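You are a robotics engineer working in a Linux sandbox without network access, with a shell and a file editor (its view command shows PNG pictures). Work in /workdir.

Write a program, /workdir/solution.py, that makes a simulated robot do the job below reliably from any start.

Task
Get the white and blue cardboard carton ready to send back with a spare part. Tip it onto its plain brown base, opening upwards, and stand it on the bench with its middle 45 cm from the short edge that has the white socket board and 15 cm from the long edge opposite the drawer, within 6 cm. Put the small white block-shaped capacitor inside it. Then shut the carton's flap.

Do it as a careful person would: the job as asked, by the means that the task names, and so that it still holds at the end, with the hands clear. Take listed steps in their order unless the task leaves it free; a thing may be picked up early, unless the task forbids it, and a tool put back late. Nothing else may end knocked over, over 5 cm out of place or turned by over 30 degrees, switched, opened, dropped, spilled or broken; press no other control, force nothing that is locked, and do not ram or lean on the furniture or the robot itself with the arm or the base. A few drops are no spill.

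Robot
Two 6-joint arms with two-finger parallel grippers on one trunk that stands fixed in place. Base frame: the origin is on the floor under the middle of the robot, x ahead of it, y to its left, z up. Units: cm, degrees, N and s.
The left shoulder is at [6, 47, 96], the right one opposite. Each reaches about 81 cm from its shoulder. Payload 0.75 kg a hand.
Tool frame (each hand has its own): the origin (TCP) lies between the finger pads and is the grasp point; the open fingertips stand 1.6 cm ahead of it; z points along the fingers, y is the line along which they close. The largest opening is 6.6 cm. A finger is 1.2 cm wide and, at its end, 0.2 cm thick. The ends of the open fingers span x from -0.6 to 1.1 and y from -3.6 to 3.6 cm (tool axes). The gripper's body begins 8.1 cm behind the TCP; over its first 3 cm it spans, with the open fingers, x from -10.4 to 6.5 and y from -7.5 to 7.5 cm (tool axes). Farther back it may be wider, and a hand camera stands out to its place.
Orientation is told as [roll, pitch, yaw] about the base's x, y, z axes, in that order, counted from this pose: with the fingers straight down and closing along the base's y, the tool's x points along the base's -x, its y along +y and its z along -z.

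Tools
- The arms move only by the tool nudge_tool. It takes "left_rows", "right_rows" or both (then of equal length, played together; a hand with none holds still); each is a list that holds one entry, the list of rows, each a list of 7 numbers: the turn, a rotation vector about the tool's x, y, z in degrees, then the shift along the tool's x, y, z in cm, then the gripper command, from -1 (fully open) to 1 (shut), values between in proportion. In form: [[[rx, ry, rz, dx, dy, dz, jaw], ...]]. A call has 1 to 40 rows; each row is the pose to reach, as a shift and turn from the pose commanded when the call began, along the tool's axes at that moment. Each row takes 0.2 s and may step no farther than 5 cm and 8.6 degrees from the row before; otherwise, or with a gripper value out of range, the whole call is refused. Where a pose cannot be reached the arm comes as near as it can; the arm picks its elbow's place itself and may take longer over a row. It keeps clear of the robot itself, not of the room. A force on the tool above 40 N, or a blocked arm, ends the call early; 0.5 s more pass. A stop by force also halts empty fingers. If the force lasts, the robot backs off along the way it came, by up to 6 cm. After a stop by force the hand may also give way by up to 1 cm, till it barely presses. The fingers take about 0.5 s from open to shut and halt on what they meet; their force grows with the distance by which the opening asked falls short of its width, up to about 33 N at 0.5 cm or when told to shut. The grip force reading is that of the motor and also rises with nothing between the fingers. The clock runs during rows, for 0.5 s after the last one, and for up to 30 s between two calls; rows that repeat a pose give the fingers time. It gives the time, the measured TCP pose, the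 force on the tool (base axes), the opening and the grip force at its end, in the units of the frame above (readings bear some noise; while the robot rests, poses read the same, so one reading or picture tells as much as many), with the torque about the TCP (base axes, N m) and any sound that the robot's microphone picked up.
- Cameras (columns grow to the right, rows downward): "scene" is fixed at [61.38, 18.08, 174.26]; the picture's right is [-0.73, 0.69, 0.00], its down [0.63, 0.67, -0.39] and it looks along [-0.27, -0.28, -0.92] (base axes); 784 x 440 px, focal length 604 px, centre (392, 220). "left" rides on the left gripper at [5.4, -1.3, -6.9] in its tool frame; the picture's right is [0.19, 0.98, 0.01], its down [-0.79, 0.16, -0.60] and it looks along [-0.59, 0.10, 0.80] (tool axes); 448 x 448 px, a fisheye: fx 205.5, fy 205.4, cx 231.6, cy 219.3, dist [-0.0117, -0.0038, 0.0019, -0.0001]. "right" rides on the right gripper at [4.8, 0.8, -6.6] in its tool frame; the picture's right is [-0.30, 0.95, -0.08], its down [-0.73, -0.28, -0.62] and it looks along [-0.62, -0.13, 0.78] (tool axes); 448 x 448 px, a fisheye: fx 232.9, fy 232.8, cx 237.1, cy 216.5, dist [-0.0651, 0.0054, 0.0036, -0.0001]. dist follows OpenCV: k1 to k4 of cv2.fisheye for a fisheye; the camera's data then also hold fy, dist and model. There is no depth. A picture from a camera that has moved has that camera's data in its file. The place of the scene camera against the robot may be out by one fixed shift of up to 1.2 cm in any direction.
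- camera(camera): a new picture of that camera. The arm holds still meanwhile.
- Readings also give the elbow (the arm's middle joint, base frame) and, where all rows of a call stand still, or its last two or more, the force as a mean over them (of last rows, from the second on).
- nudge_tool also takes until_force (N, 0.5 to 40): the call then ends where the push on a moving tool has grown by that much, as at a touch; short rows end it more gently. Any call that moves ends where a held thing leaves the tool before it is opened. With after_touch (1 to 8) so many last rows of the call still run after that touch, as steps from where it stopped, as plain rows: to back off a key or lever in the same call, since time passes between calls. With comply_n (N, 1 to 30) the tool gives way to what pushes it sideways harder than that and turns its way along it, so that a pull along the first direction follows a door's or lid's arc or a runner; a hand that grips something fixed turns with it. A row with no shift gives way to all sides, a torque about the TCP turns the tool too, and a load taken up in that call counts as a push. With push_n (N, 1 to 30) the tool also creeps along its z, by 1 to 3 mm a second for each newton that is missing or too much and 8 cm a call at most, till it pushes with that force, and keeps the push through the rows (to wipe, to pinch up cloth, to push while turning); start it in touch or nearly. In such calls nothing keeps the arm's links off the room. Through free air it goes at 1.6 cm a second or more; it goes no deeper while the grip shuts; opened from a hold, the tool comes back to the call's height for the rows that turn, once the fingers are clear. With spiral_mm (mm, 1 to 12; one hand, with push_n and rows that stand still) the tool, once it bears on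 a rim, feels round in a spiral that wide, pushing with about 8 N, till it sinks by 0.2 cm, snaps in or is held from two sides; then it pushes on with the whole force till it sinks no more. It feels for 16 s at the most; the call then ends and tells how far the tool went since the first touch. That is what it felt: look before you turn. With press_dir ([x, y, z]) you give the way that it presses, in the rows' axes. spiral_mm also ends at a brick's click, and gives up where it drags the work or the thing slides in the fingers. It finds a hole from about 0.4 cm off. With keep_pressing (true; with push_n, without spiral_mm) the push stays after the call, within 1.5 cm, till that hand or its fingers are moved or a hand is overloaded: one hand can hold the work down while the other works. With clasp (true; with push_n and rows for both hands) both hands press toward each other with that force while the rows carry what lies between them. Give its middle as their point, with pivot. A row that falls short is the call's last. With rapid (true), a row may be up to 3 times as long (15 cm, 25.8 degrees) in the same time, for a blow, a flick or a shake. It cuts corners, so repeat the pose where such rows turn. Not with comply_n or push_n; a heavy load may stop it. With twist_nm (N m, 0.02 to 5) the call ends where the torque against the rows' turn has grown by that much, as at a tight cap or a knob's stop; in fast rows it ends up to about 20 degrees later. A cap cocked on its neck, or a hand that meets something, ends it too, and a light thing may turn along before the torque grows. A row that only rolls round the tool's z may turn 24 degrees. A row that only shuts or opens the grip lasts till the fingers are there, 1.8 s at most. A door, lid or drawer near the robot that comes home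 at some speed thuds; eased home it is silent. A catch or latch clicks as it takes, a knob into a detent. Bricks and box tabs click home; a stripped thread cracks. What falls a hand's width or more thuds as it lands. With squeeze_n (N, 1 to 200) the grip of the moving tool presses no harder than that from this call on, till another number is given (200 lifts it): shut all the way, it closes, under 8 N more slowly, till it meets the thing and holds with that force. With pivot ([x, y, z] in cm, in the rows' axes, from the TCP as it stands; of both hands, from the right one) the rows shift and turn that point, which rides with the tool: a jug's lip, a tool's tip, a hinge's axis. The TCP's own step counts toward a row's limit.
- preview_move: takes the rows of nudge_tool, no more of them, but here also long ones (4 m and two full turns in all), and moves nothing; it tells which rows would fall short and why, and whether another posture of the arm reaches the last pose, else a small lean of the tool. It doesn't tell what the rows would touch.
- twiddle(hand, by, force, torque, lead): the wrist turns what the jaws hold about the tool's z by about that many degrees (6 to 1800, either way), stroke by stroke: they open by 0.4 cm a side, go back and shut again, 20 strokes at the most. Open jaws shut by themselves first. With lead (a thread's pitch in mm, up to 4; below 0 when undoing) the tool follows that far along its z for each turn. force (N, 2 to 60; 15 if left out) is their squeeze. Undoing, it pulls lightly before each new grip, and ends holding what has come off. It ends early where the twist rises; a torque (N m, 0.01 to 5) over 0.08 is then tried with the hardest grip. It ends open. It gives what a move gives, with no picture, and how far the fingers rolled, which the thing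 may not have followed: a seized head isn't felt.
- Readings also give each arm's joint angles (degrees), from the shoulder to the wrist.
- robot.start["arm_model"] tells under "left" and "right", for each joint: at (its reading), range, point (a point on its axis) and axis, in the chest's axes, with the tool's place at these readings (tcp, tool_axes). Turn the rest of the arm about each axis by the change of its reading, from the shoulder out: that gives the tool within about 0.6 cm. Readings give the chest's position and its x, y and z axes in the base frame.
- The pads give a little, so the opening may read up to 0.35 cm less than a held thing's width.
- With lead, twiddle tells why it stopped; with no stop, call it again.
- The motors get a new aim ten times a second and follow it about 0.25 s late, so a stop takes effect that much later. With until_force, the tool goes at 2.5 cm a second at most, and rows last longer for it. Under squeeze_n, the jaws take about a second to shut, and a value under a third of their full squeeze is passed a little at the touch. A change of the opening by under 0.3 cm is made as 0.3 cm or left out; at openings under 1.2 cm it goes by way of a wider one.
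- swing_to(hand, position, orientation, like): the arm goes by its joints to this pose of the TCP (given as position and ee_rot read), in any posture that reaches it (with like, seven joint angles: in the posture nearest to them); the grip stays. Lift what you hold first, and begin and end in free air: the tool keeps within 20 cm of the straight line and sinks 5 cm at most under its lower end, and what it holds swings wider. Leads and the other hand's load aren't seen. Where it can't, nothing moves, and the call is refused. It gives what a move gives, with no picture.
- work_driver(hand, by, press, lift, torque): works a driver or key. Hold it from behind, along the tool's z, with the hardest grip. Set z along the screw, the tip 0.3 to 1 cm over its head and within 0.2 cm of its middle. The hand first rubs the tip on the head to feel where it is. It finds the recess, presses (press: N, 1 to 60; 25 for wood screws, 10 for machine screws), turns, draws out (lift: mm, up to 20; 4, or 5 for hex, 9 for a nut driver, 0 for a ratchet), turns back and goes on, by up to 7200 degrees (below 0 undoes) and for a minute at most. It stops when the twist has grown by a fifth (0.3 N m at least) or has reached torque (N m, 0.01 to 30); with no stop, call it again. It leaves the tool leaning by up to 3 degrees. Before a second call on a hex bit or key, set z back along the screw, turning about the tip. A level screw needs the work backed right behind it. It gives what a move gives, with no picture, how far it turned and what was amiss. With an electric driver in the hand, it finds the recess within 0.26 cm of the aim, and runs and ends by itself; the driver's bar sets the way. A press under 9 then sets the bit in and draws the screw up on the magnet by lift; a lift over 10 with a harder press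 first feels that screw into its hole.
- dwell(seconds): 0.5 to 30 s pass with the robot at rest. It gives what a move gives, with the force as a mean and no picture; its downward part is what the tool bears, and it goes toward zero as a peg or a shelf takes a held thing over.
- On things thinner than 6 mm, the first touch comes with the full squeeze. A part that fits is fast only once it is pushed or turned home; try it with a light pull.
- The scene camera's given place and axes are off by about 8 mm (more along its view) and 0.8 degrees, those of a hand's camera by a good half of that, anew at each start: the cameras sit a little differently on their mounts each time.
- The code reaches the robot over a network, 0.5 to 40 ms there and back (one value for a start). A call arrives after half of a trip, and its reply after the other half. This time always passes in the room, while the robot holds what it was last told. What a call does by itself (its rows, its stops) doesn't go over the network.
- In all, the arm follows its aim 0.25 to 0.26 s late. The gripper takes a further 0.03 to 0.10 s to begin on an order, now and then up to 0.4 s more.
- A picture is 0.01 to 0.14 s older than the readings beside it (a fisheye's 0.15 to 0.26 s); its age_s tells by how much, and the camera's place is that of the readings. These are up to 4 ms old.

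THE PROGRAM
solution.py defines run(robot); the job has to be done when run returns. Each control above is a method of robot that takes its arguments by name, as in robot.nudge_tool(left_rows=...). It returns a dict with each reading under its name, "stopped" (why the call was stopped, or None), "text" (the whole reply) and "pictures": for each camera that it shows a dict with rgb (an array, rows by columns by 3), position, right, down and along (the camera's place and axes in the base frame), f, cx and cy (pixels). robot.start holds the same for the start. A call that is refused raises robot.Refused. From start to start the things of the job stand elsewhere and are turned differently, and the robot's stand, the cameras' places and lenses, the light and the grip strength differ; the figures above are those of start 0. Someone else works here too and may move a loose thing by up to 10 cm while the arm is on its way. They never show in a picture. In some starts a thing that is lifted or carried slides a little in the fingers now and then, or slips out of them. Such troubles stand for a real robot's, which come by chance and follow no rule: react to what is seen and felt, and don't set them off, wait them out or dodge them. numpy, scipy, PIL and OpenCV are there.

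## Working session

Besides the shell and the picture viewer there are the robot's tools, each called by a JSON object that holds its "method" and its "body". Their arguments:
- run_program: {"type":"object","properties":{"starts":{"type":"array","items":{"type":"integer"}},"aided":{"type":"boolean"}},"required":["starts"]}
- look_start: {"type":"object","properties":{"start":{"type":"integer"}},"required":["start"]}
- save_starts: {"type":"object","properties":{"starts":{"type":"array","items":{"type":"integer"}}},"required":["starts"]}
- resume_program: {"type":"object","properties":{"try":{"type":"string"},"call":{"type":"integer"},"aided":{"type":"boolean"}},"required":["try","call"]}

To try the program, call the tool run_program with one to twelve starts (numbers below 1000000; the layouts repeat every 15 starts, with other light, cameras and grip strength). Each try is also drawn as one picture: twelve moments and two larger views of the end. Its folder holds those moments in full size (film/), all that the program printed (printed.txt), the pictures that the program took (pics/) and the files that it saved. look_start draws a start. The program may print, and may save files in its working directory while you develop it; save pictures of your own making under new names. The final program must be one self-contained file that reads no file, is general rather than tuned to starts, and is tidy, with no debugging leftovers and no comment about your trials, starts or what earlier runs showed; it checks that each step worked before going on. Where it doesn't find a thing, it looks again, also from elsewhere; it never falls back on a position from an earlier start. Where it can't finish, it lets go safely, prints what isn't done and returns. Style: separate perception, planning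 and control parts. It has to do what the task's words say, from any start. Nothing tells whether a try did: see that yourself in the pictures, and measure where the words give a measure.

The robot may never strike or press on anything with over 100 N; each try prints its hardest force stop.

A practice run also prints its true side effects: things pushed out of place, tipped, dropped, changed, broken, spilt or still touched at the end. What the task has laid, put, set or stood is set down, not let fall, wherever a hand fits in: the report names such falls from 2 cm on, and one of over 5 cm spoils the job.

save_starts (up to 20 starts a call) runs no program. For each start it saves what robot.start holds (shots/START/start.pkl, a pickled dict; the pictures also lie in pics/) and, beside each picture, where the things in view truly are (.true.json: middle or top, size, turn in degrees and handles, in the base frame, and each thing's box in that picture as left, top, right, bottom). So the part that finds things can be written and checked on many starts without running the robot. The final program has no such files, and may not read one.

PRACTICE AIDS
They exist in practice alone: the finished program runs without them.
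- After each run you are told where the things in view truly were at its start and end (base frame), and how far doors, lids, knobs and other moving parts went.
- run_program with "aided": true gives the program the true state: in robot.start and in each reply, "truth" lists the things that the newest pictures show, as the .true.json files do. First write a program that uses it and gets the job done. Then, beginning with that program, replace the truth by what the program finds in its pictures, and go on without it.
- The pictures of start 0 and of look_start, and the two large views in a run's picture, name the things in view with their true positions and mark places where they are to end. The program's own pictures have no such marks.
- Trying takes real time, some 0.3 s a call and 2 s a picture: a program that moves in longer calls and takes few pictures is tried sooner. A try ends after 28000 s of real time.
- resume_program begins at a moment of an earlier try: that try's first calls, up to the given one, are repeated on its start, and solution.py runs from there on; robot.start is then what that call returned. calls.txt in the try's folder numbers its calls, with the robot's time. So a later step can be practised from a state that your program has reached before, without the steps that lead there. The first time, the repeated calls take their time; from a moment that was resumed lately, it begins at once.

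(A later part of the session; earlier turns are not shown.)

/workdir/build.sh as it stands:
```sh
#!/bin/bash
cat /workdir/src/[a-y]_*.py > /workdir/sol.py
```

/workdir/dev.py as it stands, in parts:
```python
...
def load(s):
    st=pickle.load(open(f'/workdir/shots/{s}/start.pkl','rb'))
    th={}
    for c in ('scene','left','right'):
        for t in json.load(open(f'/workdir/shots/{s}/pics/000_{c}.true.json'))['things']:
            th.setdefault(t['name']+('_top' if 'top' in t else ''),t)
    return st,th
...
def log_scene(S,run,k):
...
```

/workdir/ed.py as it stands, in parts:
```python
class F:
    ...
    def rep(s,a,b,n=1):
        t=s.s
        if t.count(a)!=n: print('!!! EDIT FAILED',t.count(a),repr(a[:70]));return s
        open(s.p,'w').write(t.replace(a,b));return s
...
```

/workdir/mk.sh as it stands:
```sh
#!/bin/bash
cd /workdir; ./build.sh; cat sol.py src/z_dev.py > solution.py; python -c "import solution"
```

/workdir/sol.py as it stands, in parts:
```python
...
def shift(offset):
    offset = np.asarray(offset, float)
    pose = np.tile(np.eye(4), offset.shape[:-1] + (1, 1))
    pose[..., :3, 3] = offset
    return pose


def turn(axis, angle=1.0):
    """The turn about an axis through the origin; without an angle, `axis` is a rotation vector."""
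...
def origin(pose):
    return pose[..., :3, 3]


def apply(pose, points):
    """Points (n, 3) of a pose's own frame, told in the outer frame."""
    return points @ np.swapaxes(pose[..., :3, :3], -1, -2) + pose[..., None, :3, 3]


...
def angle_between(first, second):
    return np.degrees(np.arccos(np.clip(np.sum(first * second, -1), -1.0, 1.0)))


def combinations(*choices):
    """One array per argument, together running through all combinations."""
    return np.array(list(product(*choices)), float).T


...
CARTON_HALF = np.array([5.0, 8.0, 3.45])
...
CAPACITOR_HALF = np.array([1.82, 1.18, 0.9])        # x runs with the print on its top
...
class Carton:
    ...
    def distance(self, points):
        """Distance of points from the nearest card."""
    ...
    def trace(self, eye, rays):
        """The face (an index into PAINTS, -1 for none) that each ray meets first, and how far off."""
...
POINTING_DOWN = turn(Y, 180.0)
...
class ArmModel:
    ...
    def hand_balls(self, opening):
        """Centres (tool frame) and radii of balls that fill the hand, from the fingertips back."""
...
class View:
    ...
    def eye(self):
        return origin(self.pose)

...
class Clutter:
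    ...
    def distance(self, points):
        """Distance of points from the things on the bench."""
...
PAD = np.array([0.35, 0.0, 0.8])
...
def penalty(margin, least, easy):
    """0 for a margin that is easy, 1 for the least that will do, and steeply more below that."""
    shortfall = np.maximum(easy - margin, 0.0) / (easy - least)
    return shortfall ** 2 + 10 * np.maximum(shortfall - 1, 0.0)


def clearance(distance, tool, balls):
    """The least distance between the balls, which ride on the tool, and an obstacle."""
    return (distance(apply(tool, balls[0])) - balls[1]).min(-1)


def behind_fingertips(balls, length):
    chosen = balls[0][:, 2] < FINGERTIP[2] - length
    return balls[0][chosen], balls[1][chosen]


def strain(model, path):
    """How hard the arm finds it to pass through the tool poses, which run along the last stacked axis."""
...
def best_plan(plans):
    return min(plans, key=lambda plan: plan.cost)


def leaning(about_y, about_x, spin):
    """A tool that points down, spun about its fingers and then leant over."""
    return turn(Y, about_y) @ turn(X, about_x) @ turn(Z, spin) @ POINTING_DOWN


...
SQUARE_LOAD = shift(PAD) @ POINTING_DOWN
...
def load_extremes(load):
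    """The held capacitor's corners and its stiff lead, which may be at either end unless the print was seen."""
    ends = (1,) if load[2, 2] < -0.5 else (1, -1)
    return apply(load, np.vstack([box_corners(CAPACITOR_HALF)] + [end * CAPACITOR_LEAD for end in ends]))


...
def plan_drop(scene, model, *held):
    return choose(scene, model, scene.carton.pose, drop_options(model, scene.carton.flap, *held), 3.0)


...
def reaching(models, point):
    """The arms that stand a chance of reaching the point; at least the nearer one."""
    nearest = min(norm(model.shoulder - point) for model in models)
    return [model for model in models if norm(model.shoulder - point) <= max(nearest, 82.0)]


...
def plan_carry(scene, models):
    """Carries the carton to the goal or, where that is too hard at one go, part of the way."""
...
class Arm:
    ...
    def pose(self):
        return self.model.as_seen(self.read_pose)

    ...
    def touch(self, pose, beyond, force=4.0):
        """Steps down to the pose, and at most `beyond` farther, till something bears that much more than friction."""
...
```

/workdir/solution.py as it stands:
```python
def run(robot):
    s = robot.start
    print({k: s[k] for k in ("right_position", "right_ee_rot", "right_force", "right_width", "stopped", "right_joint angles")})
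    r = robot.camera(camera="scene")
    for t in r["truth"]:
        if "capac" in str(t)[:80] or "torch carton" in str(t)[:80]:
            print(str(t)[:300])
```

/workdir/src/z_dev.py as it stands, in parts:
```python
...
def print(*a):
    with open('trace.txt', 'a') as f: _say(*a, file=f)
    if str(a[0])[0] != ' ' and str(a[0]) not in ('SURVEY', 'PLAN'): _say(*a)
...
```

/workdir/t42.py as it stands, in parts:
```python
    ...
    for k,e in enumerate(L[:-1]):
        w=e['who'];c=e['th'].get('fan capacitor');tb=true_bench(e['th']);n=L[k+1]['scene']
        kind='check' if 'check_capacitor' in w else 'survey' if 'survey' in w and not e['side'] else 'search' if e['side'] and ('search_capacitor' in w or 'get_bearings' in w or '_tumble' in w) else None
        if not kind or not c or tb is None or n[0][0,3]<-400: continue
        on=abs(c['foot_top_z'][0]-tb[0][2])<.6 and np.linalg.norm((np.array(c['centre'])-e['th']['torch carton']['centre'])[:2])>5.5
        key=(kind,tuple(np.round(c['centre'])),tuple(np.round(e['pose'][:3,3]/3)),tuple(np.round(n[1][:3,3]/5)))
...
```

```bash
cd /workdir && cp sol.py solution.py && ls -d runs/0[3-5]* | sed 's/runs\///; s/_start.*//' | uniq -c | tr '\n' ' '; ls runs/04*/trace.txt | wc -l; sed -n 120,141p runs/057_start4001/trace.txt | cut -c1-200; sed -n '/^class ArmModel/,/^# ====/p' src/a_model.py src/b*.py | head -150; ls src
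```

```text
      8 030       6 031       8 032       8 033      12 034      12 035      12 036       3 037       8 038      10 039      12 040      12 041       1 042       1 043       1 044       1 045       1 046       1 047       1 048      12 049      12 050       1 051      12 052       1 053      12 054      12 055       1 056       1 057       1 058       1 059 13
  109 take_capacitor.grip r 3 t 197.6 [47.8 -7.4 78.3] F [4. 3. 0.] w 2.35 g 11.5 
  110 take_capacitor.glide r 8 t 199.7 [49.6 -5.5 81.4] F [-19. -17.   2.] w 2.35 g 12.3 
  drop 1.4
PLAN reach into the carton right 1.4 z [-0.4 -0.4 -0.8]
  111 go.glide r 3 t 201.4 [49.3 -5.5 81.4] F [10.  7. -9.] w 2.35 g 11.5 
  112 go.swing r 28 t 207.6 [ 63.3 -16.6  89. ] F [4. 3. 6.] w 2.35 g 11.7 
  113 settle.glide r 3 t 208.7 [ 63.6 -16.6  89.2] F [-23. -16.  -2.] w 2.35 g 11.3 
  refit 36 [100.  67.  98.  53.] [ 64.5 -14.8  79.9] tilt 0.1 flap 118.1 | true low 76.4 tilt 0.2 flap 115.2 err [0.2 0.1 0.5][-0.2  0.9  0. ] mis [1.5 0.9 0.5] [ 0.3  1.6 -1.3]
  116 settle.glide r 3 t 210.3 [ 63.6 -17.1  89.9] F [24. 17. -3.] w 2.35 g 11.6 
  117 settle.glide r 3 t 211.4 [ 63.6 -17.   90.7] F [26. 17. -3.] w 2.35 g 11.7 
  118 settle.glide r 8 t 213.5 [ 63.9 -17.   86.6] F [5. 3. 5.] w 2.35 g 11.7 
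  refit 38 [100.  67.  98.  49.] [ 64.5 -14.8  79.9] tilt 0.1 flap 118.2 | true low 76.4 tilt 0.2 flap 115.2 err [0.2 0.1 0.5][-0.2  0.9 -0. ] mis [1.4 0.7 0.4] [ 0.3  1.7 -1.3]
  121 settle.glide r 3 t 215.1 [ 63.6 -17.2  85.6] F [3. 2. 5.] w 2.35 g 11.1 
TOUCH to [ 63.9 -15.5  80.4] from [ 63.8 -15.5  84.3]
  122 touch.glide r 5 t 216.6 [ 63.7 -17.1  82.8] F [5. 3. 6.] w 2.35 g 11.2 
  123 touch.glide r 3 t 217.7 [ 63.8 -17.   82.3] F [5. 5. 6.] w 2.35 g 11.2 
  124 touch.glide r 3 t 218.8 [ 63.6 -17.   81.9] F [-10.  -7.   3.] w 2.34 g 11.6 
  125 touch.glide r 3 t 219.9 [ 63.5 -17.   81.5] F [-14.  -8.   3.] w 2.34 g 11.9 
  126 touch.glide r 3 t 221.1 [ 63.5 -17.1  81.2] F [-10.  -7.   5.] w 2.34 g 12.1 
TOUCHED at [ 63.8 -15.4  79.9]
  127 lay_in.grip r 3 t 223.2 [ 63.5 -17.1  81.2] F [-3. -3. -0.] w 3.34 g 0.0 
  128 lay_in.glide r 13 t 226.3 [ 63.1 -17.6  89.5] F [-2. -3. -8.] w 3.34 g 0.1 
class ArmModel:
    """Kinematics and shape of one arm. Postures are six joint angles, signed as for the right arm."""

    LOW = np.array([-170.0, -100.0, 11.3, -175.0, 0.0, -175.0])
    HIGH = np.array([170.0, 70.0, 172.0, 175.0, 126.0, 175.0])
    UPPER_ARM = np.array([6.0, 0.0, 30.0])
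    FOREARM = 30.0
    HAND = 19.97
    REACH = 57.7        # of the wrist; with a straighter elbow the joints' friction alone trips the force stop
    PARKED = np.array([0.0, -42.0, 100.0, 0.0, 112.0, 0.0])

    def __init__(self, side, shoulder, camera_mount):
        self.side = side
        self.shoulder = shoulder
        self.camera_mount = camera_mount
        self.misreading = (np.zeros(3), np.zeros(3))    # the nudge from the tool's read pose to its seen pose

    def as_seen(self, read_pose):
        return nudged(read_pose, *self.misreading)

    def as_read(self, seen_pose):
        return nudged(seen_pose, -self.misreading[0], -self.misreading[1])

    def posture(self, readings):
        angles = np.delete(np.array(readings[self.side + "_joint angles"], float), 2)
        return angles * ((-1, 1, 1, -1, 1, -1) if self.side == "left" else 1)

    def links(self, posture):
        """Poses of the elbow and of the tool."""
        joint = np.moveaxis(posture, -1, 0)
        elbow = shift(self.shoulder) @ turn(Z, joint[0]) @ turn(Y, joint[1]) @ shift(self.UPPER_ARM)
        wrist = elbow @ turn(Y, joint[2]) @ shift(self.FOREARM * Z) @ turn(Z, joint[3]) @ turn(Y, joint[4])
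        return elbow, wrist @ turn(Z, joint[5]) @ shift(self.HAND * Z)

    def tool_pose(self, posture):
        return self.links(posture)[1]

    def solve(self, tool):
        """The posture for a tool pose, and the reach that is left over (below 0: out of reach)."""
        wrist = origin(backed(tool, self.HAND)) - self.shoulder
        span, upper, fore = norm(wrist), norm(self.UPPER_ARM), self.FOREARM
        bend = np.arccos(np.clip((span ** 2 - upper ** 2 - fore ** 2) / (2 * upper * fore), -1, 1))
        lean = (np.arctan2(norm(wrist[..., :2]), wrist[..., 2])
                - np.arctan2(fore * np.sin(bend), upper + fore * np.cos(bend)))
        heading = np.arctan2(wrist[..., 1], wrist[..., 0])
        crank = np.arctan2(self.UPPER_ARM[0], self.UPPER_ARM[2])
        rest = turn(Y, -np.degrees(lean + bend)) @ turn(Z, -np.degrees(heading)) @ tool
        angles = (heading, lean - crank, bend + crank, np.arctan2(rest[..., 1, 2], rest[..., 0, 2]),
                  np.arccos(np.clip(rest[..., 2, 2], -1, 1)), np.arctan2(rest[..., 2, 1], -rest[..., 2, 0]))
        return np.degrees(np.stack(angles, -1)), self.REACH - span

    def within_reach(self, tool):
        """The tool pose, leant about the fingertips as far as it takes to bring the wrist within reach."""
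        for _ in range(12):
            lack = -self.solve(tool)[1]
            if lack < 0.05:
                break
            tip = apply(tool, FINGERTIP[None])[0]
            axis = unit(np.cross(tool[:3, 2], tip - self.shoulder))
            tool = shift(tip) @ turn(axis, min(2.7 * lack, 8.0)) @ shift(-tip) @ tool
        return tool

    def hand_balls(self, opening):
        """Centres (tool frame) and radii of balls that fill the hand, from the fingertips back."""
        balls = [(x, sign * (opening / 2 + out), z, radius)
                 for z, xs, out, radius in FINGER_BALLS for x in xs for sign in (-1, 1)]
        camera = origin(backed(self.camera_mount, 1.2))
        bracket = [(*(camera + part * (BRACKET_FOOT - camera)), 1.3) for part in (0.66, 0.33)]
        balls = np.array(balls + BODY_BALLS + bracket + [(*camera, 1.5)])
        return balls[:, :3], balls[:, 3]

    def arm_balls(self, posture):
        """Centres and radii of balls that fill the upper arm and the forearm."""
        elbow, tool = self.links(posture)
        elbow, wrist = origin(elbow), origin(backed(tool, self.HAND))
        centres = [start + (end - start) * fraction for start, end in ((self.shoulder, elbow), (elbow, wrist))
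                   for fraction in np.linspace(0.2, 1.0, 6)]
        return np.stack(centres, -2), np.full(len(centres), 4.2)


# ======================================================================================
a_model.py
b_carton.py
c_bench.py
d_capacitor.py
e_plan.py
f_control.py
g_job.py
z_dev.py
z_extra.tumble
z_extra.txt
```

```bash
cd /workdir && grep -h "PLAN reach into" runs/03[4-9]*/trace.txt runs/04*/trace.txt | awk '{print $7}' | sort -n | tr '\n' ' '; echo; grep -n "BALLS\|CAPACITOR_HALF =\|CAPACITOR_LEAD =\|FINGERTIP =\|CARTON_HALF =\|BRACKET_FOOT =" -A2 src/a_model.py src/b_carton.py src/d_capacitor.py | head -70; cat t53.py | head -40; cat dev.py | head -50
```

```text
0.1 0.1 0.1 0.1 0.1 0.1 0.1 0.1 0.1 0.1 0.1 0.1 0.1 0.2 0.2 0.2 0.2 0.2 0.2 0.2 0.2 0.3 0.3 0.3 0.3 0.4 0.4 0.4 0.4 0.4 0.4 0.4 0.5 0.5 0.6 0.7 0.7 0.8 0.8 0.9 1.0 1.0 1.1 1.2 1.2 1.2 1.3 1.3 1.3 1.4 1.5 1.5 1.6 1.6 1.7 1.7 1.7 1.8 3.1 3.9 7.7 13.0 
src/a_model.py:124:CARTON_HALF = np.array([5.0, 8.0, 3.45])
src/a_model.py-125-HINGE = np.array([-5.0, 0.0, 3.5])
src/a_model.py-126-FLAP_LENGTH = 10.0
src/a_model.py:127:CAPACITOR_HALF = np.array([1.82, 1.18, 0.9])        # x runs with the print on its top
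src/a_model.py:128:CAPACITOR_LEAD = np.array([[-3.5, -0.6, 0.0], [-3.2, 0.6, 0.0]])
src/a_model.py-129-
src/a_model.py-130-OTHER, TEAL, WHITE, BROWN = range(4)
--
src/a_model.py:221:FINGERTIP = np.array([0.35, 0.0, 1.6])
src/a_model.py-222-# Balls that fill one finger: z, the x of each ball, the distance from the pad's plane, radius.
src/a_model.py:223:FINGER_BALLS = ((1.35, (0.0, 0.7), 0.15, 0.3), (0.6, (-0.2, 0.85), 0.42, 0.42), (-0.3, (-0.5, 1.0), 0.68, 0.55),
src/a_model.py-224-                (-1.4, (-0.75, 1.15), 1.0, 0.75), (-2.7, (-1.05, 1.25), 1.4, 1.0), (-4.1, (-1.35, 1.7), 1.68, 1.2),
src/a_model.py-225-                (-5.5, (-1.55, 1.95), 1.75, 1.2), (-7.0, (-1.1, 1.1), 1.75, 1.2))
--
src/a_model.py:227:BODY_BALLS = [(x, y, -8.9, 1.4) for x in (-1.0, 1.0) for y in np.linspace(-6.4, 6.4, 7)] + [
src/a_model.py-228-    (-1.2, 0.0, -12.5, 3.5), (-0.8, 0.0, -16.0, 3.6), (-6.0, 0.0, -12.7, 1.8), (-9.5, 0.0, -12.0, 3.1),
src/a_model.py-229-    (0.0, 0.0, -20.0, 4.2)]
src/a_model.py:230:BRACKET_FOOT = np.array([1.0, 0.0, -9.5])
src/a_model.py-231-TRUNK_PLATE = (np.array([-19.0, -61.0, 79.0]), np.array([19.0, 61.0, 83.5]))
src/a_model.py-232-
--
src/a_model.py:299:                 for z, xs, out, radius in FINGER_BALLS for x in xs for sign in (-1, 1)]
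src/a_model.py-300-        camera = origin(backed(self.camera_mount, 1.2))
src/a_model.py-301-        bracket = [(*(camera + part * (BRACKET_FOOT - camera)), 1.3) for part in (0.66, 0.33)]
src/a_model.py:302:        balls = np.array(balls + BODY_BALLS + bracket + [(*camera, 1.5)])
src/a_model.py-303-        return balls[:, :3], balls[:, 3]
src/a_model.py-304-
from dev import *
import sol as S, safe_050 as O, re
from multiprocessing import Pool
np.set_printoptions(precision=0,suppress=True,linewidth=200)
jobs=[]
for f in sorted(glob.glob('runs/0[345]*/trace.txt')):
    if not glob.glob(f.replace('trace.txt','log.pkl')): continue
    L=[l for l in open(f) if l.startswith(('SURVEY','PLAN'))]
    for a,b in zip(L,L[1:]):
        if a.startswith('SURVEY') and b.startswith('PLAN carry') and float(re.search(r'tilt ([\d.]+)',a)[1])>45: jobs.append((f.split('/')[1],int(a.split()[1])))
def do(j):
    o=[]
    for M in (O,S):
        sc,ms=log_scene(M,*j);p=M.plan_carry(sc,ms);g=p.path[-1];pin=sc.carton.pose@g@S.inverse(p.hold)
        o.append((round(p.cost,1),round(S.whipping(S.replace(sc,carton=S.Carton(sc.carton.pose,sc.carton.flap)),pin[None],S.origin(sc.carton.pose@g)[None])[0],1),'FE'[np.abs(g[:3,1]).argmax()],S.difference(np.eye(4),g@S.inverse(p.hold))[0].round().astype(int)))
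    return j,o
R=Pool(2).map(do,jobs,1);print(len(R))
for j,o in R:
    if o[0][1]>1.5 or o[1][0]>o[0][0]+0.6: print(j,*o[0],'->',*o[1])
print(np.percentile([o[1][0] for j,o in R],[50,90,100]).tolist(), np.mean([S.norm(o[1][2])>1 for j,o in R]))
import pickle,json,glob,sys
import numpy as np,cv2
def load(s):
    st=pickle.load(open(f'/workdir/shots/{s}/start.pkl','rb'))
    th={}
    for c in ('scene','left','right'):
        for t in json.load(open(f'/workdir/shots/{s}/pics/000_{c}.true.json'))['things']:
            th.setdefault(t['name']+('_top' if 'top' in t else ''),t)
    return st,th
def things(l):
    return {t['name']+('_top' if 'top' in t else ''):t for t in l}
def true_carton(th):
    c=np.array(th['torch carton']['centre']); f=th['carton flap']
    ax=np.array(f['axis']); ax/=np.linalg.norm(ax)
    p=np.array(f['pivot'])-c; p-=ax*(p@ax); p/=np.linalg.norm(p)
    # local x: hinge->front, z up, y = z cross x ; axis=-y
    y=-ax; q=np.cross(y,p)
    pl=np.array([-5.0,0,3.5]);pl/=np.linalg.norm(pl); ql=np.cross([0,1,0],pl)
    R=np.c_[p,y,q]@np.c_[pl,[0,1,0],ql].T
    return c,R,f['now']
def true_bench(th):
    b=th.get('bench back strip_top')
    if b is None: return None
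    a=np.radians(b['yaw']+180); u=np.array([np.cos(a),np.sin(a),0]); v=np.array([-u[1],u[0],0])
    return np.array(b['top'])-68*u-12.3*v,np.c_[u,v,[0,0,1]]
def proj(p,X):
    d=(X-p['position'])@np.c_[p['right'],p['down'],p['along']]
    if p.get('model')=='fisheye':
        r=np.hypot(d[...,0],d[...,1]); t=np.arctan2(r,d[...,2]); k=p['dist']
        td=t*(1+k[0]*t**2+k[1]*t**4+k[2]*t**6+k[3]*t**8)
        return np.stack([p['cx']+p['f']*td*d[...,0]/r,p['cy']+p['fy']*td*d[...,1]/r],-1)
    return np.stack([p['cx']+p['f']*d[...,0]/d[...,2],p['cy']+p['f']*d[...,1]/d[...,2]],-1)
def draw_carton(S,view,carton,im,col=(0,0,255),k=1):
    pts=S.edge_points(carton);_,d=carton.trace(view.eye,S.unit(pts-view.eye))
    for q in view.project(pts[d>S.norm(pts-view.eye)-.2]): cv2.circle(im,tuple(np.round((q+.5)*k-.5).astype(int).tolist()),1 if k>1 else 0,col,-1)
def crop_carton(S,view,carton,size=256,span=32):
    k=3;im=cv2.resize(np.clip(view.colour[...,::-1]*180,0,255).astype(np.uint8),None,fx=k,fy=k,interpolation=cv2.INTER_CUBIC)
    draw_carton(S,view,carton,im,k=k)
    w=int(span*k*view.focal[0]/S.norm(carton.centre-view.eye))
    return cv2.resize(cv2.getRectSubPix(im,(w,w),tuple(map(float,view.project(carton.corners.mean(0))*k))),(size,size),interpolation=cv2.INTER_AREA)
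def T(c,R):
    M=np.eye(4);M[:3,:3]=R;M[:3,3]=c;return M
def read_pose(l,side):
    from scipy.spatial.transform import Rotation as Rot
    return T(l[side+'_position'],Rot.from_euler('xyz',l[side+'_ee_rot'],degrees=True).as_matrix()@np.diag([-1,1,-1]))
def shown(view,k=1):
    return cv2.resize(np.clip(view.colour[...,::-1]*180*(1-.5*view.blind[...,None])+view.blind[...,None]*[40,0,40],0,255).astype(np.uint8),None,fx=k,fy=k,interpolation=cv2.INTER_CUBIC)
def models(S,st):
    return {side:S.ArmModel(side,np.array([6,47 if side=='left' else -47,96.]),S.inverse(read_pose(st,side))@S.camera_pose(st['pictures'][side])) for side in('left','right')}
def scene_view(S,st,focus=None):
```

```bash
cd /workdir && sed -n 50,80p dev.py; cat > t60.py <<'E'
from dev import *
import re, sol as S
pat=sys.argv[1:] or ['03[4-9]*','04*','05*']
out=[]
for f in sorted(sum((glob.glob(f'runs/{p}/trace.txt') for p in pat),[])):
    if not glob.glob(f.replace('trace.txt','log.pkl')): continue
    L=open(f).read().split('\n');log=None
    for i,l in enumerate(L):
        if 'lay_in.grip' in l:
            log=log or pickle.load(open(f.replace('trace.txt','log.pkl'),'rb'))
            pl=[x for x in L[:i] if x.startswith('PLAN reach')][-1]
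            k=int([x for x in L[:i] if x.startswith('  refit')][-1].split()[1])
            e=log[k];c=e['th']['fan capacitor'];fl=e['th']['torch carton']['foot_top_z'][0]+.2
            zs=[];j=i-1
            while 'TOUCHED' in L[j]: j-=1
            while 'touch.glide' in L[j] or 'sink' in L[j]:
                a=re.findall(r'\[([^\]]*)\]',L[j]);zs.insert(0,(float(a[0].split()[2]),float(a[1].split()[2])));j-=1
            dz=zs[-1][0]-e['read'][2,3]
            out.append((round(c['centre'][2]+dz-fl-.9,1),f.split('/')[1],pl.split()[6],'foot',round(c['foot_top_z'][0]+dz-fl,1),'tilt',c['tilt'],'went',round(zs[0][0]-zs[-1][0],1),'F',zs[0][1],zs[-1][1]))
for o in sorted(out): print(*o)
E
python t60.py
```

```text
def scene_view(S,st,focus=None):
    v=S.View(st['pictures']['scene'],focus)
    for side,m in models(S,st).items():
        b,r=m.hand_balls(6.6);a,ra=m.arm_balls(m.posture(st))
        v.hide_behind(np.r_[S.apply(read_pose(st,side),b),a],np.r_[r,ra],2.)
    return v
_logs={}
def log(run):
    if run not in _logs:
        _logs.clear();_logs[run]=pickle.load(open(glob.glob(f'/workdir/runs/{run.replace("_","_start") if "start" not in run else run}/log.pkl')[0],'rb'))
    return _logs[run]
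def log_view(S,e):
    v=S.View(e['pic'],e['scene'] and np.r_[e['scene'][1][:2,3],e['scene'][0][2,3]],e['pose'].copy());v.blind=e['blind'].astype(np.float32);return v
def log_scene(S,run,k):
    L=log(run);e=L[k];n=L[min(k+1,len(L)-1)]['scene'];cl=S.Clutter(n[0]);c=S.Carton(*n[1:3])
    for j in range(2,k+1):
        if j==2 or ('survey' in L[j]['who'] and not L[j]['side']):
            v=log_view(S,L[j]);f=L[j].get('fit')
            if L[j]['side'] and f: v.pose=f[2]@S.inverse(L[j]['tool'])@v.pose
            cl.update(v,S.Carton(*L[min(j+1,len(L)-1)]['scene'][1:3]))
    ms=models(S,load(0)[0])
    for x in L[:k+1]:
        if x['side']:
            m=ms[x['side']];m.camera_mount=S.inverse(x['tool'])@x['pose']
            if x.get('fit'): m.misreading=S.difference(x['read'],x['fit'][2])
    return S.Scene(n[0],cl,c,n[3]),list(ms.values())
-0.3 049_start2022 0.4 foot -1.2 tilt 20 went 2.2 F 4.0 7.0
-0.2 038_start1000 0.1 foot -0.8 tilt 12 went 1.9 F 6.0 10.0
-0.2 049_start243 0.3 foot -1.2 tilt 23 went 2.0 F 5.0 11.0
-0.2 049_start283 0.5 foot -0.5 tilt 5 went 0.7 F 6.0 12.0
-0.1 038_start312 0.1 foot -0.2 tilt 3 went 0.2 F 3.0 8.0
-0.1 042_start2022 0.6 foot -1.2 tilt 24 went 1.5 F 4.0 7.0
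0.0 049_start321 0.2 foot -0.6 tilt 13 went 1.1 F 5.0 12.0
0.1 038_start1006 0.1 foot -1.1 tilt 27 went 2.4 F 5.0 11.0
0.1 049_start231 0.2 foot -0.8 tilt 20 went 0.7 F 5.0 10.0
0.2 035_start304 0.1 foot -0.1 tilt 9 went 0.1 F 6.0 12.0
0.3 035_start282 0.3 foot -0.6 tilt 21 went 2.0 F 5.0 11.0
0.3 037_start1000 0.1 foot -0.4 tilt 13 went 2.1 F 6.0 12.0
0.3 049_start276 0.2 foot -0.6 tilt 19 went 1.7 F 5.0 10.0
0.4 034_start274 0.2 foot -0.1 tilt 11 went 0.1 F 10.0 16.0
0.4 034_start280 0.2 foot -0.6 tilt 22 went 0.6 F 4.0 10.0
0.4 049_start253 0.1 foot -0.2 tilt 14 went 1.5 F 5.0 7.0
0.5 034_start275 0.4 foot -0.5 tilt 20 went 1.9 F 5.0 8.0
0.6 035_start284 0.9 foot -0.5 tilt 30 went 1.5 F 5.0 16.0
0.6 049_start252 0.2 foot -0.7 tilt 29 went 1.7 F 5.0 10.0
0.7 034_start272 1.4 foot -0.5 tilt 31 went 2.1 F 4.0 5.0
0.7 034_start276 0.3 foot -0.5 tilt 27 went 0.7 F 4.0 9.0
0.7 035_start283 0.4 foot -0.1 tilt 18 went 1.5 F 6.0 8.0
0.7 035_start308 1.2 foot -0.1 tilt 25 went 1.4 F 4.0 10.0
0.7 039_start316 0.1 foot -0.8 tilt 35 went 1.1 F 6.0 10.0
0.7 039_start323 1.0 foot -0.1 tilt 113 went 1.2 F 4.0 8.0
0.7 049_start313 0.4 foot -0.3 tilt 25 went 1.5 F 6.0 6.0
0.8 034_start281 1.5 foot -0.7 tilt 37 went 1.1 F 5.0 10.0
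0.8 035_start307 0.4 foot -0.5 tilt 31 went 1.4 F 4.0 9.0
0.8 038_start313 0.7 foot 0.1 tilt 164 went 1.8 F 6.0 5.0
0.8 039_start319 0.1 foot -0.5 tilt 32 went 1.0 F 6.0 10.0
0.8 039_start321 0.5 foot 0.0 tilt 75 went 0.8 F 5.0 10.0
0.9 034_start279 1.7 foot -0.4 tilt 32 went 2.1 F 6.0 4.0
0.9 035_start301 0.1 foot -0.4 tilt 30 went 0.1 F 6.0 15.0
0.9 035_start302 1.2 foot -0.2 tilt 29 went 1.0 F 4.0 10.0
0.9 035_start305 0.8 foot -0.2 tilt 28 went 1.8 F 5.0 5.0
0.9 039_start322 0.1 foot -0.8 tilt 44 went 1.2 F 5.0 12.0
0.9 049_start324 1.7 foot -0.7 tilt 38 went 2.7 F 5.0 4.0
1.0 034_start277 0.4 foot -0.7 tilt 41 went 1.4 F 5.0 12.0
1.0 038_start310 0.4 foot 0.3 tilt 74 went 1.9 F 6.0 5.0
1.1 034_start270 0.2 foot -0.5 tilt 40 went 1.3 F 5.0 13.0
1.3 034_start271 0.3 foot -0.4 tilt 49 went 0.4 F 7.0 16.0
1.3 034_start278 1.3 foot 0.1 tilt 31 went 1.7 F 5.0 4.0
1.3 035_start300 1.3 foot -0.7 tilt 54 went 2.0 F 5.0 4.0
1.3 039_start1008 1.0 foot -0.7 tilt 53 went 1.2 F 5.0 9.0
1.4 049_start222 0.2 foot -0.0 tilt 35 went 0.4 F 4.0 10.0
1.6 037_start1008 1.7 foot 0.0 tilt 40 went 1.5 F 6.0 5.0
1.6 039_start317 3.1 foot 0.8 tilt 16 went 0.1 F 5.0 10.0
1.8 035_start303 0.8 foot 0.4 tilt 35 went 2.3 F 6.0 9.0
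1.8 038_start311 1.5 foot 0.6 tilt 63 went 1.7 F 5.0 4.0
1.8 057_start4001 1.4 foot -0.2 tilt 52 went 1.6 F 6.0 5.0
2.0 038_start314 0.7 foot 0.1 tilt 122 went 1.3 F 6.0 10.0
2.1 039_start320 1.8 foot 0.2 tilt 51 went 1.9 F 5.0 5.0
2.2 035_start306 1.6 foot 0.3 tilt 53 went 0.9 F 4.0 12.0
2.3 049_start279 1.3 foot 0.2 tilt 62 went 1.9 F 5.0 4.0
2.6 034_start273 1.1 foot 0.5 tilt 68 went 1.6 F 5.0 10.0
2.8 039_start318 1.2 foot 0.7 tilt 69 went 1.7 F 5.0 6.0
3.1 039_start324 3.9 foot 1.0 tilt 112 went 1.4 F 4.0 5.0
```

```bash
cd /workdir && cat > t61.py <<'E'
from dev import *
import sol as S, time
from sol import *
np.set_printoptions(precision=1,suppress=True,linewidth=200)
sc,ms=log_scene(S,'057_4001',34);m=ms[1]
print(m.misreading, origin(m.camera_mount))
sc.capacitor=None
sc.carton=Carton(shift([67.5,-15.6,79.9])@turn(Z,137),116.)
load=shift(PAD)@turn(Y,10)@POINTING_DOWN
for ld in (SQUARE_LOAD,shift(PAD)@turn(Y,10)@POINTING_DOWN,shift(PAD)@turn(Y,-10)@POINTING_DOWN):
    t=time.time();p=plan_drop(sc,m,ld,2.5);g=p.path[-1];b=m.hand_balls(3.2)
    d=Carton(np.eye(4),116.).distance(apply(g,b[0]))-b[1]
    print('%.2f'%p.cost,origin(g)+[0,0,3.25],g[:3,2],g[:3,0],'tilt',angle_between((g@ld)[:3,2],Z),time.time()-t)
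    for i in np.argsort(d)[:5]: print('   ',b[0][i],b[1][i],'%.2f'%d[i],apply(g,b[0])[i])
# wide search
x,y,pitch,lean,spin=combinations(range(-3,4),range(-6,7,1),range(-40,41,10),range(-48,49,8),range(0,360,20))
ori=leaning(pitch,lean,spin)
for h in (1.8,2.6,3.4):
    poses=shift(x[:,None]*X+y[:,None]*Y+(h-3.25)*Z)@ori
    st=strain(m,(sc.carton.pose@poses)[:,None]);k=np.flatnonzero(st<1.5);P=poses[k]
    c=st[k]+penalty(clearance(Carton(np.eye(4),116.).distance,P,behind_fingertips(b,2.5)),.3,1.6)+penalty((CARTON_HALF-np.abs(apply(P,load_extremes(SQUARE_LOAD))))[...,:2].min((-1,-2)),.5,1.8)
    print('h',h)
    for i in np.argsort(c)[:5]: j=k[i];print('  %.2f'%c[i],'%.2f'%st[j],x[j],y[j],pitch[j],lean[j],spin[j])
E
python t61.py
```

```text
(array([0.9, 1.3, 0.4]), array([-0. ,  0.9, -1.7])) [ 5.2  1.5 -6.9]
7.26 [-1.   1.   3.8] [-0.4 -0.4 -0.8] [ 0.9 -0.  -0.4] tilt 34.80602221301567 0.5337238311767578
    [ 1.1 -3.4 -7. ] 1.2 0.30 [2.2 6.9 4.6]
    [ 1.9 -3.4 -5.5] 1.2 0.40 [2.4 6.3 3. ]
    [ -9.5   0.  -12. ] 3.1 0.49 [-4.7  5.9 14.5]
    [-1.6 -3.4 -5.5] 1.2 0.72 [-0.8  6.3  4.5]
    [-1.4 -3.3 -4.1] 1.2 1.04 [-1.2  5.7  3.3]
6.68 [0.  1.  3.6] [-0.4 -0.4 -0.8] [-0.9 -0.   0.4] tilt 42.90422693258153 0.41991734504699707
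    [-1.1  3.4 -7. ] 1.2 0.19 [3.2 6.9 4.4]
    [-1.6  3.4 -5.5] 1.2 0.40 [3.  6.3 3. ]
    [-1.4 -3.3 -4.1] 1.2 0.52 [ 3.4 -0.3  4.4]
    [ 1.9  3.4 -5.5] 1.2 0.74 [-0.1  6.3  4.5]
    [-1.6 -3.4 -5.5] 1.2 0.92 [4.2 0.2 5.5]
7.23 [-1.   1.   3.9] [-0.4 -0.4 -0.8] [ 0.9 -0.  -0.4] tilt 42.90422693258154 0.4174919128417969
    [ 1.9 -3.4 -5.5] 1.2 0.40 [2.4 6.3 3.1]
    [ 1.1 -3.4 -7. ] 1.2 0.43 [2.2 6.9 4.7]
    [ -9.5   0.  -12. ] 3.1 0.57 [-4.7  5.9 14.7]
    [-1.6 -3.4 -5.5] 1.2 0.81 [-0.8  6.3  4.7]
    [ 1.7 -3.3 -4.1] 1.2 1.04 [1.6 5.7 2.1]
h 1.8
  1.46 0.00 2.0 6.0 -10.0 -32.0 0.0
  1.46 0.00 0.0 6.0 -10.0 -32.0 180.0
  1.46 0.00 -1.0 6.0 -10.0 -32.0 180.0
  1.46 0.00 2.0 6.0 0.0 -32.0 0.0
  1.46 0.00 0.0 6.0 -10.0 -32.0 0.0
h 2.6
  1.46 0.00 2.0 6.0 0.0 -32.0 0.0
  1.46 0.00 -1.0 6.0 0.0 -32.0 180.0
  1.46 0.00 1.0 6.0 -10.0 -32.0 0.0
  1.46 0.00 0.0 6.0 -10.0 -32.0 180.0
  1.46 0.00 -1.0 6.0 -10.0 -32.0 180.0
h 3.4
  1.46 0.00 2.0 6.0 -10.0 -32.0 0.0
  1.46 0.00 0.0 6.0 -10.0 -32.0 0.0
  1.46 0.00 0.0 6.0 -10.0 -32.0 180.0
  1.46 0.00 -1.0 6.0 -10.0 -32.0 180.0
  1.46 0.00 1.0 6.0 0.0 -32.0 0.0
```

```bash
cd /workdir && grep -n "def distance" -A16 src/a_model.py | head -50; grep -n "def combinations" -A4 src/a_model.py; cat >> t61.py <<'E'
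g=shift([0,6,-1.45])@leaning(-10,-32,0);d=Carton(np.eye(4),116.).distance(apply(g,b[0]))-b[1]
print(g)
for i in np.argsort(d)[:8]: print('   ',b[0][i],b[1][i],'%.2f'%d[i],apply(g,b[0])[i])
E
python t61.py | tail -12
```

```text
182:    def distance(self, points):
183-        """Distance of points from the nearest card."""
184-        seen_from = [apply(inverse(pose), points) for pose in (self.pose, self.flap_pose)]
185-        nearest = np.inf
186-        for panel in PANELS:
187-            local = seen_from[panel.on_flap]
188-            nearest = np.minimum(nearest, norm(local - np.clip(local, panel.low, panel.high)))
189-        return nearest
190-
191-    def trace(self, eye, rays):
192-        """The face (an index into PAINTS, -1 for none) that each ray meets first, and how far off."""
193-        face = np.full(rays.shape[:-1], -1)
194-        depth = np.full(rays.shape[:-1], np.inf)
195-        seen_from = [((eye - origin(pose)) @ pose[:3, :3], rays @ pose[:3, :3])
196-                     for pose in (self.pose, self.flap_pose)]
197-        for index, panel in enumerate(PANELS):
198-            start, way = seen_from[panel.on_flap]
96:def combinations(*choices):
97-    """One array per argument, together running through all combinations."""
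98-    return np.array(list(product(*choices)), float).T
99-
100-
[[-1.   0.1  0.1  0. ]
 [-0.   0.8 -0.5  6. ]
 [-0.2 -0.5 -0.8 -1.4]
 [ 0.   0.   0.   1. ]]
    [ 1.   2.3 -0.3] 0.55 -0.36 [-0.8  8.1 -2.6]
    [-0.5  2.3 -0.3] 0.55 -0.36 [ 0.7  8.1 -2.3]
    [0.8 2.  0.6] 0.42 -0.22 [-0.6  7.4 -3.2]
    [0.  1.8 1.4] 0.3 -0.16 [ 0.4  6.8 -3.5]
    [-0.2  2.   0.6] 0.42 -0.04 [ 0.5  7.4 -3. ]
    [0.7 1.8 1.4] 0.3 -0.04 [-0.3  6.8 -3.6]
    [-0.8  2.6 -1.4] 0.75 0.30 [ 0.8  8.9 -1.5]
    [ 1.1  2.6 -1.4] 0.75 0.30 [-1.1  8.9 -1.8]
```

```bash
cd /workdir && python - <<'E'
s=open('t61.py').read()
s=s.replace("np.abs(apply(P,load_extremes(SQUARE_LOAD)))","np.abs(apply(P,np.vstack([load_extremes(SQUARE_LOAD),b[0][:12]])))").split("g=shift([0,6")[0].replace("(1.8,2.6,3.4)","(2.6,3.4,4.2)")
open('t61.py','w').write(s)
E
python t61.py | tail -18
```

```text
h 2.6
  6.01 0.09 -2.0 6.0 0.0 -48.0 180.0
  6.06 0.14 -1.0 6.0 0.0 -48.0 180.0
  6.11 0.19 0.0 6.0 0.0 -48.0 180.0
  6.21 0.00 -1.0 6.0 -10.0 -48.0 180.0
  6.21 0.00 0.0 6.0 -10.0 -48.0 180.0
h 3.4
  1.93 0.74 1.0 0.0 10.0 -32.0 0.0
  3.00 1.04 0.0 0.0 10.0 -32.0 20.0
  3.45 1.04 0.0 0.0 10.0 -32.0 340.0
  3.68 1.20 -1.0 3.0 10.0 -24.0 80.0
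  3.75 0.74 1.0 0.0 10.0 -32.0 20.0
h 4.2
  1.24 0.73 1.0 0.0 10.0 -32.0 0.0
  1.25 0.36 0.0 0.0 20.0 -32.0 0.0
  1.25 0.36 0.0 0.0 20.0 -32.0 20.0
  1.27 0.19 -1.0 -1.0 20.0 -40.0 40.0
  1.42 0.55 -1.0 0.0 20.0 -32.0 200.0
```

```bash
cd /workdir && python - <<'E'
from ed import F
e=F('e')
e.rep("(-10, 0, 10, 18, 26, 34), range(-24, 25, 8),","(-10, 0, 10, 18, 26, 34), range(-40, 41, 8),")
e.rep("""    cost += 0.4 * gap + 0.01 * (x ** 2 + y ** 2)
""","""    fall = origin(poses @ load)[:, 2] + CARTON_HALF[2] - 0.2 - CAPACITOR_HALF[2]       # till it lies flat
    cost += 0.2 * gap + 0.15 * fall ** 2 + 0.01 * (x ** 2 + y ** 2)
""")
g=F('g')
g.rep("arm.touch(scene.carton.pose @ path[2], 0.5)","arm.touch(scene.carton.pose @ path[2], 1.5)")
E
cat ed.py; ./build.sh; diff sol.py safe_055.py
cat > t62.py <<'E'
from dev import *
import sol as S, safe_055 as O, re
from multiprocessing import Pool
np.set_printoptions(precision=1,suppress=True,linewidth=200)
jobs=[]
for f in sorted(glob.glob('runs/03[59]*/trace.txt')+glob.glob('runs/049*/trace.txt')):
    if not glob.glob(f.replace('trace.txt','log.pkl')): continue
    L=[l for l in open(f) if l.startswith(('SURVEY','PLAN'))];J=[]
    for a,b in zip(L,L[1:]):
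        if a.startswith('SURVEY') and b.startswith('PLAN carry'): J.append((f.split('/')[1],int(a.split()[1])))
    jobs+=J[-1:]
def do(j):
    o=[]
    for M in (O,S):
        sc,ms=log_scene(M,*j);p=M.plan_carry(sc,ms)
        sc.carton=M.Carton(p.target,115.);sc.capacitor=None
        d=M.best_plan(M.plan_drop(sc,m) for m in M.reaching(ms,sc.focus))
        o.append((p.cost,sc.miss,d.cost,(d.path[-1]@M.SQUARE_LOAD)[2,3]+3.25-.9))
    return j,o
R=Pool(2).map(do,jobs,1);print(len(R))
A=np.array([o for j,o in R]);A=A[(A[:,:,1]<5).all(1)]
np.set_printoptions(precision=2)
print(len(A));print(np.percentile(A,[50,90,100],axis=0).transpose(1,0,2))
print([(j,np.round(o,1).tolist()) for j,o in R if (o[0][1]<5)!=(o[1][1]<5)])
E
time python t62.py
```

```text
class F:
    def __init__(s,n):
        import glob
        s.p=glob.glob(f'/workdir/src/{n}_*.py')[0]
    s=property(lambda s:open(s.p).read())
    def rep(s,a,b,n=1):
        t=s.s
        if t.count(a)!=n: print('!!! EDIT FAILED',t.count(a),repr(a[:70]));return s
        open(s.p,'w').write(t.replace(a,b));return s
    def between(s,a,b,new):
        t=s.s
        try: i=t.index(a);j=t.index(b,i+1) if b else len(t)
        except ValueError: print('!!! EDIT FAILED',repr(a[:70]));return s
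        open(s.p,'w').write(t[:i]+new+t[j:]);return s
1253c1253
<         range(-2, 3), range(-3, 4), (-10, 0, 10, 18, 26, 34), range(-40, 41, 8),
---
>         range(-2, 3), range(-3, 4), (-10, 0, 10, 18, 26, 34), range(-24, 25, 8),
1263,1264c1263
<     fall = origin(poses @ load)[:, 2] + CARTON_HALF[2] - 0.2 - CAPACITOR_HALF[2]       # till it lies flat
<     cost += 0.2 * gap + 0.15 * fall ** 2 + 0.01 * (x ** 2 + y ** 2)
---
>     cost += 0.4 * gap + 0.01 * (x ** 2 + y ** 2)
2211c2210
<         arm.touch(scene.carton.pose @ path[2], 1.5)
---
>         arm.touch(scene.carton.pose @ path[2], 0.5)
34
34
[[[2.85 2.   0.77 1.44]
  [5.02 3.6  1.79 2.07]
  [6.52 3.6  5.1  2.2 ]]

 [[2.95 2.   0.87 0.9 ]
  [5.03 3.6  2.07 1.78]
  [6.8  3.6  3.07 2.2 ]]]
[]
real	3m41.192s
user	6m17.875s
sys	0m45.006s
```

```bash
cd /workdir && cp z_extra.base src/z_extra.txt && ./mk.sh
```

```text
(no output)
```

{"method": "run_program", "body": {"starts": [273,279,306,318,320,324,317,3002], "aided": true}}

```text
start 273: the program ran to its end; ended at 227 s after 122 calls; force stops 0; side effects: none; picture: runs/060_start273/film.png
truly, at the start (base frame, cm): torch carton middle [54.7, -4.2, 80.8], turned 125.0 degrees; bench back strip top [81.4, -34.5, 75.2], turned 136.0 degrees; fan capacitor middle [50.1, -14.7, 76.1], turned 16.0 degrees; torch carton top [52.9, -1.6, 80.0], turned 125.0 degrees; carton flap middle [60.3, -12.3, 78.2], turned to 90.2 degrees (shut 0.0, open 150.0); plastic cup middle [48.2, 8.4, 79.7], turned 79.0 degrees
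truly, at the end (base frame, cm): torch carton middle [64.8, -20.3, 78.6], turned 138.0 degrees; bench back strip top [81.4, -34.5, 75.2], turned 136.0 degrees; fan capacitor middle [66.3, -20.8, 76.2], turned 132.0 degrees; torch carton top [64.8, -20.3, 75.3], turned 138.0 degrees; carton flap middle [64.5, -20.0, 82.0], turned to -0.0 degrees (shut 0.0, open 150.0)
truly, parts that move: carton flap turns from 0 (shut) to 150 (open) degrees: 90.2 at the start, -0 to 124.8 on the way, -0 at the end; iron mains switch turns from -12 (shut) to 12 (open) degrees: -12 at the start, -12 to -12 on the way, -12 at the end
The carton stands packed and shut at its place.
real 262

start 279: the program ran to its end; ended at 306 s after 160 calls; force stops 0; side effects: none; picture: runs/060_start279/film.png
truly, at the start (base frame, cm): torch carton middle [56.2, -3.1, 81.8], turned 133.0 degrees; bench back strip top [82.5, -31.4, 76.8], turned 136.0 degrees; fan capacitor middle [42.0, -5.6, 77.7], turned -169.0 degrees; torch carton top [53.9, -0.7, 81.8], turned 133.0 degrees; carton flap middle [62.3, -9.6, 77.8], turned to 81.0 degrees (shut 0.0, open 150.0); plastic cup middle [46.8, 10.2, 81.3], turned 118.0 degrees
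truly, at the end (base frame, cm): torch carton middle [65.6, -17.0, 80.2], turned 138.0 degrees; bench back strip top [82.5, -31.4, 76.8], turned 136.0 degrees; fan capacitor middle [65.8, -16.4, 77.9], turned -50.0 degrees; carton flap middle [65.3, -16.7, 83.7], turned to -0.0 degrees (shut 0.0, open 150.0)
truly, parts that move: carton flap turns from 0 (shut) to 150 (open) degrees: 81 at the start, -0 to 112.2 on the way, -0 at the end; iron mains switch turns from -12 (shut) to 12 (open) degrees: -12 at the start, -12 to -12 on the way, -12 at the end
Setback: the capacitor is not where it was seen.
The carton stands packed and shut at its place.
real 325

start 306: the program ran to its end; ended at 281 s after 152 calls; force stops 0; side effects: fan capacitor was let fall 2 cm into its place; picture: runs/060_start306/film.png
truly, at the start (base frame, cm): torch carton middle [52.0, 2.5, 81.7], turned 56.0 degrees; bench back strip top [80.6, -25.5, 75.8], turned 141.0 degrees; fan capacitor middle [47.1, -5.7, 76.7], turned 179.0 degrees; torch carton top [49.5, 4.5, 81.7], turned 56.0 degrees; carton flap middle [58.7, -3.6, 77.1], turned to 87.5 degrees (shut 0.0, open 150.0); plastic cup middle [39.4, 14.6, 80.3], turned 172.0 degrees
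truly, at the end (base frame, cm): torch carton middle [63.0, -12.6, 79.2], turned 142.0 degrees; bench back strip top [80.6, -25.5, 75.8], turned 141.0 degrees; torch carton top [63.0, -12.6, 75.9], turned 142.0 degrees; carton flap middle [62.7, -12.3, 82.7], turned to -0.0 degrees (shut 0.0, open 150.0)
truly, parts that move: carton flap turns from 0 (shut) to 150 (open) degrees: 87.5 at the start, -0 to 115.7 on the way, -0 at the end; iron mains switch turns from -12 (shut) to 12 (open) degrees: -12 at the start, -12 to -12 on the way, -12 at the end
Setback: the capacitor is not where it was seen.
The carton stands packed and shut at its place.
real 316

start 318: the program ran to its end; ended at 295 s after 167 calls; force stops 0; side effects: none; picture: runs/060_start318/film.png
truly, at the start (base frame, cm): torch carton middle [54.7, -3.6, 80.8], turned 119.0 degrees; bench back strip top [81.4, -34.5, 75.4], turned 136.0 degrees; fan capacitor middle [50.2, -14.9, 76.3], turned 18.0 degrees; torch carton top [53.2, -0.8, 80.3], turned 119.0 degrees; carton flap middle [59.2, -11.7, 78.2], turned to 77.2 degrees (shut 0.0, open 150.0); plastic cup middle [48.2, 8.4, 79.9], turned 79.0 degrees
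truly, at the end (base frame, cm): torch carton middle [65.7, -19.8, 78.8], turned 123.0 degrees; bench back strip top [81.4, -34.5, 75.4], turned 136.0 degrees; fan capacitor middle [67.0, -20.9, 76.4], turned 131.0 degrees; torch carton top [65.7, -19.8, 75.5], turned 123.0 degrees; carton flap middle [65.5, -19.5, 82.3], turned to -0.0 degrees (shut 0.0, open 150.0)
truly, parts that move: carton flap turns from 0 (shut) to 150 (open) degrees: 77.2 at the start, -0 to 108.3 on the way, -0 at the end; iron mains switch turns from -12 (shut) to 12 (open) degrees: -12 at the start, -12 to -12 on the way, -12 at the end
Setback: the carton is not where it was seen.
The carton stands packed and shut at its place.
real 319

start 320: the program ran to its end; ended at 368 s after 194 calls; force stops 0; side effects: none; picture: runs/060_start320/film.png
truly, at the start (base frame, cm): torch carton middle [52.3, -2.5, 81.9], turned 138.0 degrees; bench back strip top [80.5, -36.0, 76.6], turned 134.0 degrees; fan capacitor middle [45.8, -15.4, 77.5], turned -31.0 degrees; torch carton top [49.9, -0.3, 81.6], turned 138.0 degrees; carton flap middle [59.0, -8.6, 79.1], turned to 75.2 degrees (shut 0.0, open 150.0)
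truly, at the end (base frame, cm): torch carton middle [64.1, -19.8, 80.0], turned 134.0 degrees; bench back strip top [80.5, -36.0, 76.6], turned 134.0 degrees; torch carton top [64.1, -19.8, 76.8], turned 134.0 degrees; carton flap middle [63.8, -19.5, 83.5], turned to -0.0 degrees (shut 0.0, open 150.0)
truly, parts that move: carton flap turns from 0 (shut) to 150 (open) degrees: 75.2 at the start, -0 to 118.6 on the way, -0 at the end; iron mains switch turns from -12 (shut) to 12 (open) degrees: -12 at the start, -12 to -12 on the way, -12 at the end
Setback: the carton is not where it was seen.
The carton stands packed and shut at its place.
real 391

start 324: the program ran to its end; ended at 301 s after 162 calls; force stops 0; side effects: none; picture: runs/060_start324/film.png
truly, at the start (base frame, cm): torch carton middle [56.2, -3.1, 80.1], turned 133.0 degrees; bench back strip top [82.5, -31.4, 75.1], turned 136.0 degrees; fan capacitor middle [42.0, -5.6, 76.0], turned -169.0 degrees; torch carton top [53.9, -0.7, 80.1], turned 133.0 degrees; carton flap middle [62.3, -9.6, 76.1], turned to 81.0 degrees (shut 0.0, open 150.0); plastic cup middle [46.8, 10.2, 79.6], turned 118.0 degrees
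truly, at the end (base frame, cm): torch carton middle [65.8, -16.5, 78.5], turned 136.0 degrees; bench back strip top [82.5, -31.4, 75.1], turned 136.0 degrees; fan capacitor middle [67.2, -16.4, 76.1], turned -52.0 degrees; torch carton top [65.8, -16.5, 75.2], turned 136.0 degrees; carton flap middle [65.5, -16.2, 82.0], turned to -0.0 degrees (shut 0.0, open 150.0)
truly, parts that move: carton flap turns from 0 (shut) to 150 (open) degrees: 81 at the start, -0 to 112 on the way, -0 at the end; iron mains switch turns from -12 (shut) to 12 (open) degrees: -12 at the start, -12 to -12 on the way, -12 at the end
Setback: the capacitor is not where it was seen.
The carton stands packed and shut at its place.
real 326

start 317: the program ran to its end; ended at 284 s after 161 calls; force stops 0; side effects: none; picture: runs/060_start317/film.png
truly, at the start (base frame, cm): torch carton middle [47.4, 4.4, 79.7], turned 135.0 degrees; bench back strip top [80.0, -31.6, 76.3], turned 135.0 degrees; fan capacitor middle [42.2, -7.0, 77.2], turned -131.0 degrees; torch carton top [47.4, 4.4, 76.5], turned 135.0 degrees; carton flap middle [51.4, 0.4, 88.7], turned to 97.8 degrees (shut 0.0, open 150.0); plastic cup middle [42.7, 15.2, 80.8], turned 164.0 degrees
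truly, at the end (base frame, cm): torch carton middle [63.4, -16.4, 79.7], turned 120.0 degrees; bench back strip top [80.0, -31.6, 76.3], turned 135.0 degrees; fan capacitor middle [63.8, -15.7, 77.4], turned -60.0 degrees; torch carton top [63.4, -16.4, 76.5], turned 120.0 degrees; carton flap middle [63.2, -16.0, 83.2], turned to -0.0 degrees (shut 0.0, open 150.0)
truly, parts that move: carton flap turns from 0 (shut) to 150 (open) degrees: 97.8 at the start, -0 to 116.9 on the way, -0 at the end; iron mains switch turns from -12 (shut) to 12 (open) degrees: -12 at the start, -12 to -12 on the way, -12 at the end
Setback: stopped in row 9 (right hand): the held thing left the tool; the commanded pose is now the measured one.
The carton stands packed and shut at its place.
real 304

start 3002: the program ran to its end; ended at 303 s after 172 calls; force stops 0; side effects: none; picture: runs/060_start3002/film.png
truly, at the start (base frame, cm): torch carton middle [47.4, 4.4, 78.5], turned 135.0 degrees; bench back strip top [80.0, -31.6, 75.1], turned 135.0 degrees; fan capacitor middle [42.2, -6.9, 76.0], turned -131.0 degrees; torch carton top [47.4, 4.4, 75.2], turned 135.0 degrees; carton flap middle [49.8, 2.0, 87.2], turned to 73.6 degrees (shut 0.0, open 150.0); plastic cup middle [42.7, 15.2, 79.6], turned 164.0 degrees
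truly, at the end (base frame, cm): torch carton middle [64.2, -16.7, 78.5], turned 122.0 degrees; carton flap middle [64.0, -16.3, 82.0], turned to -0.0 degrees (shut 0.0, open 150.0)
truly, parts that move: carton flap turns from 0 (shut) to 150 (open) degrees: 73.6 at the start, -0 to 113.7 on the way, -0 at the end; iron mains switch turns from -12 (shut) to 12 (open) degrees: -12 at the start, -12 to -12 on the way, -12 at the end
Setback: stopped in row 12 (right hand): the held thing left the tool; the commanded pose is now the measured one.
The carton stands packed and shut at its place.
real 313
```

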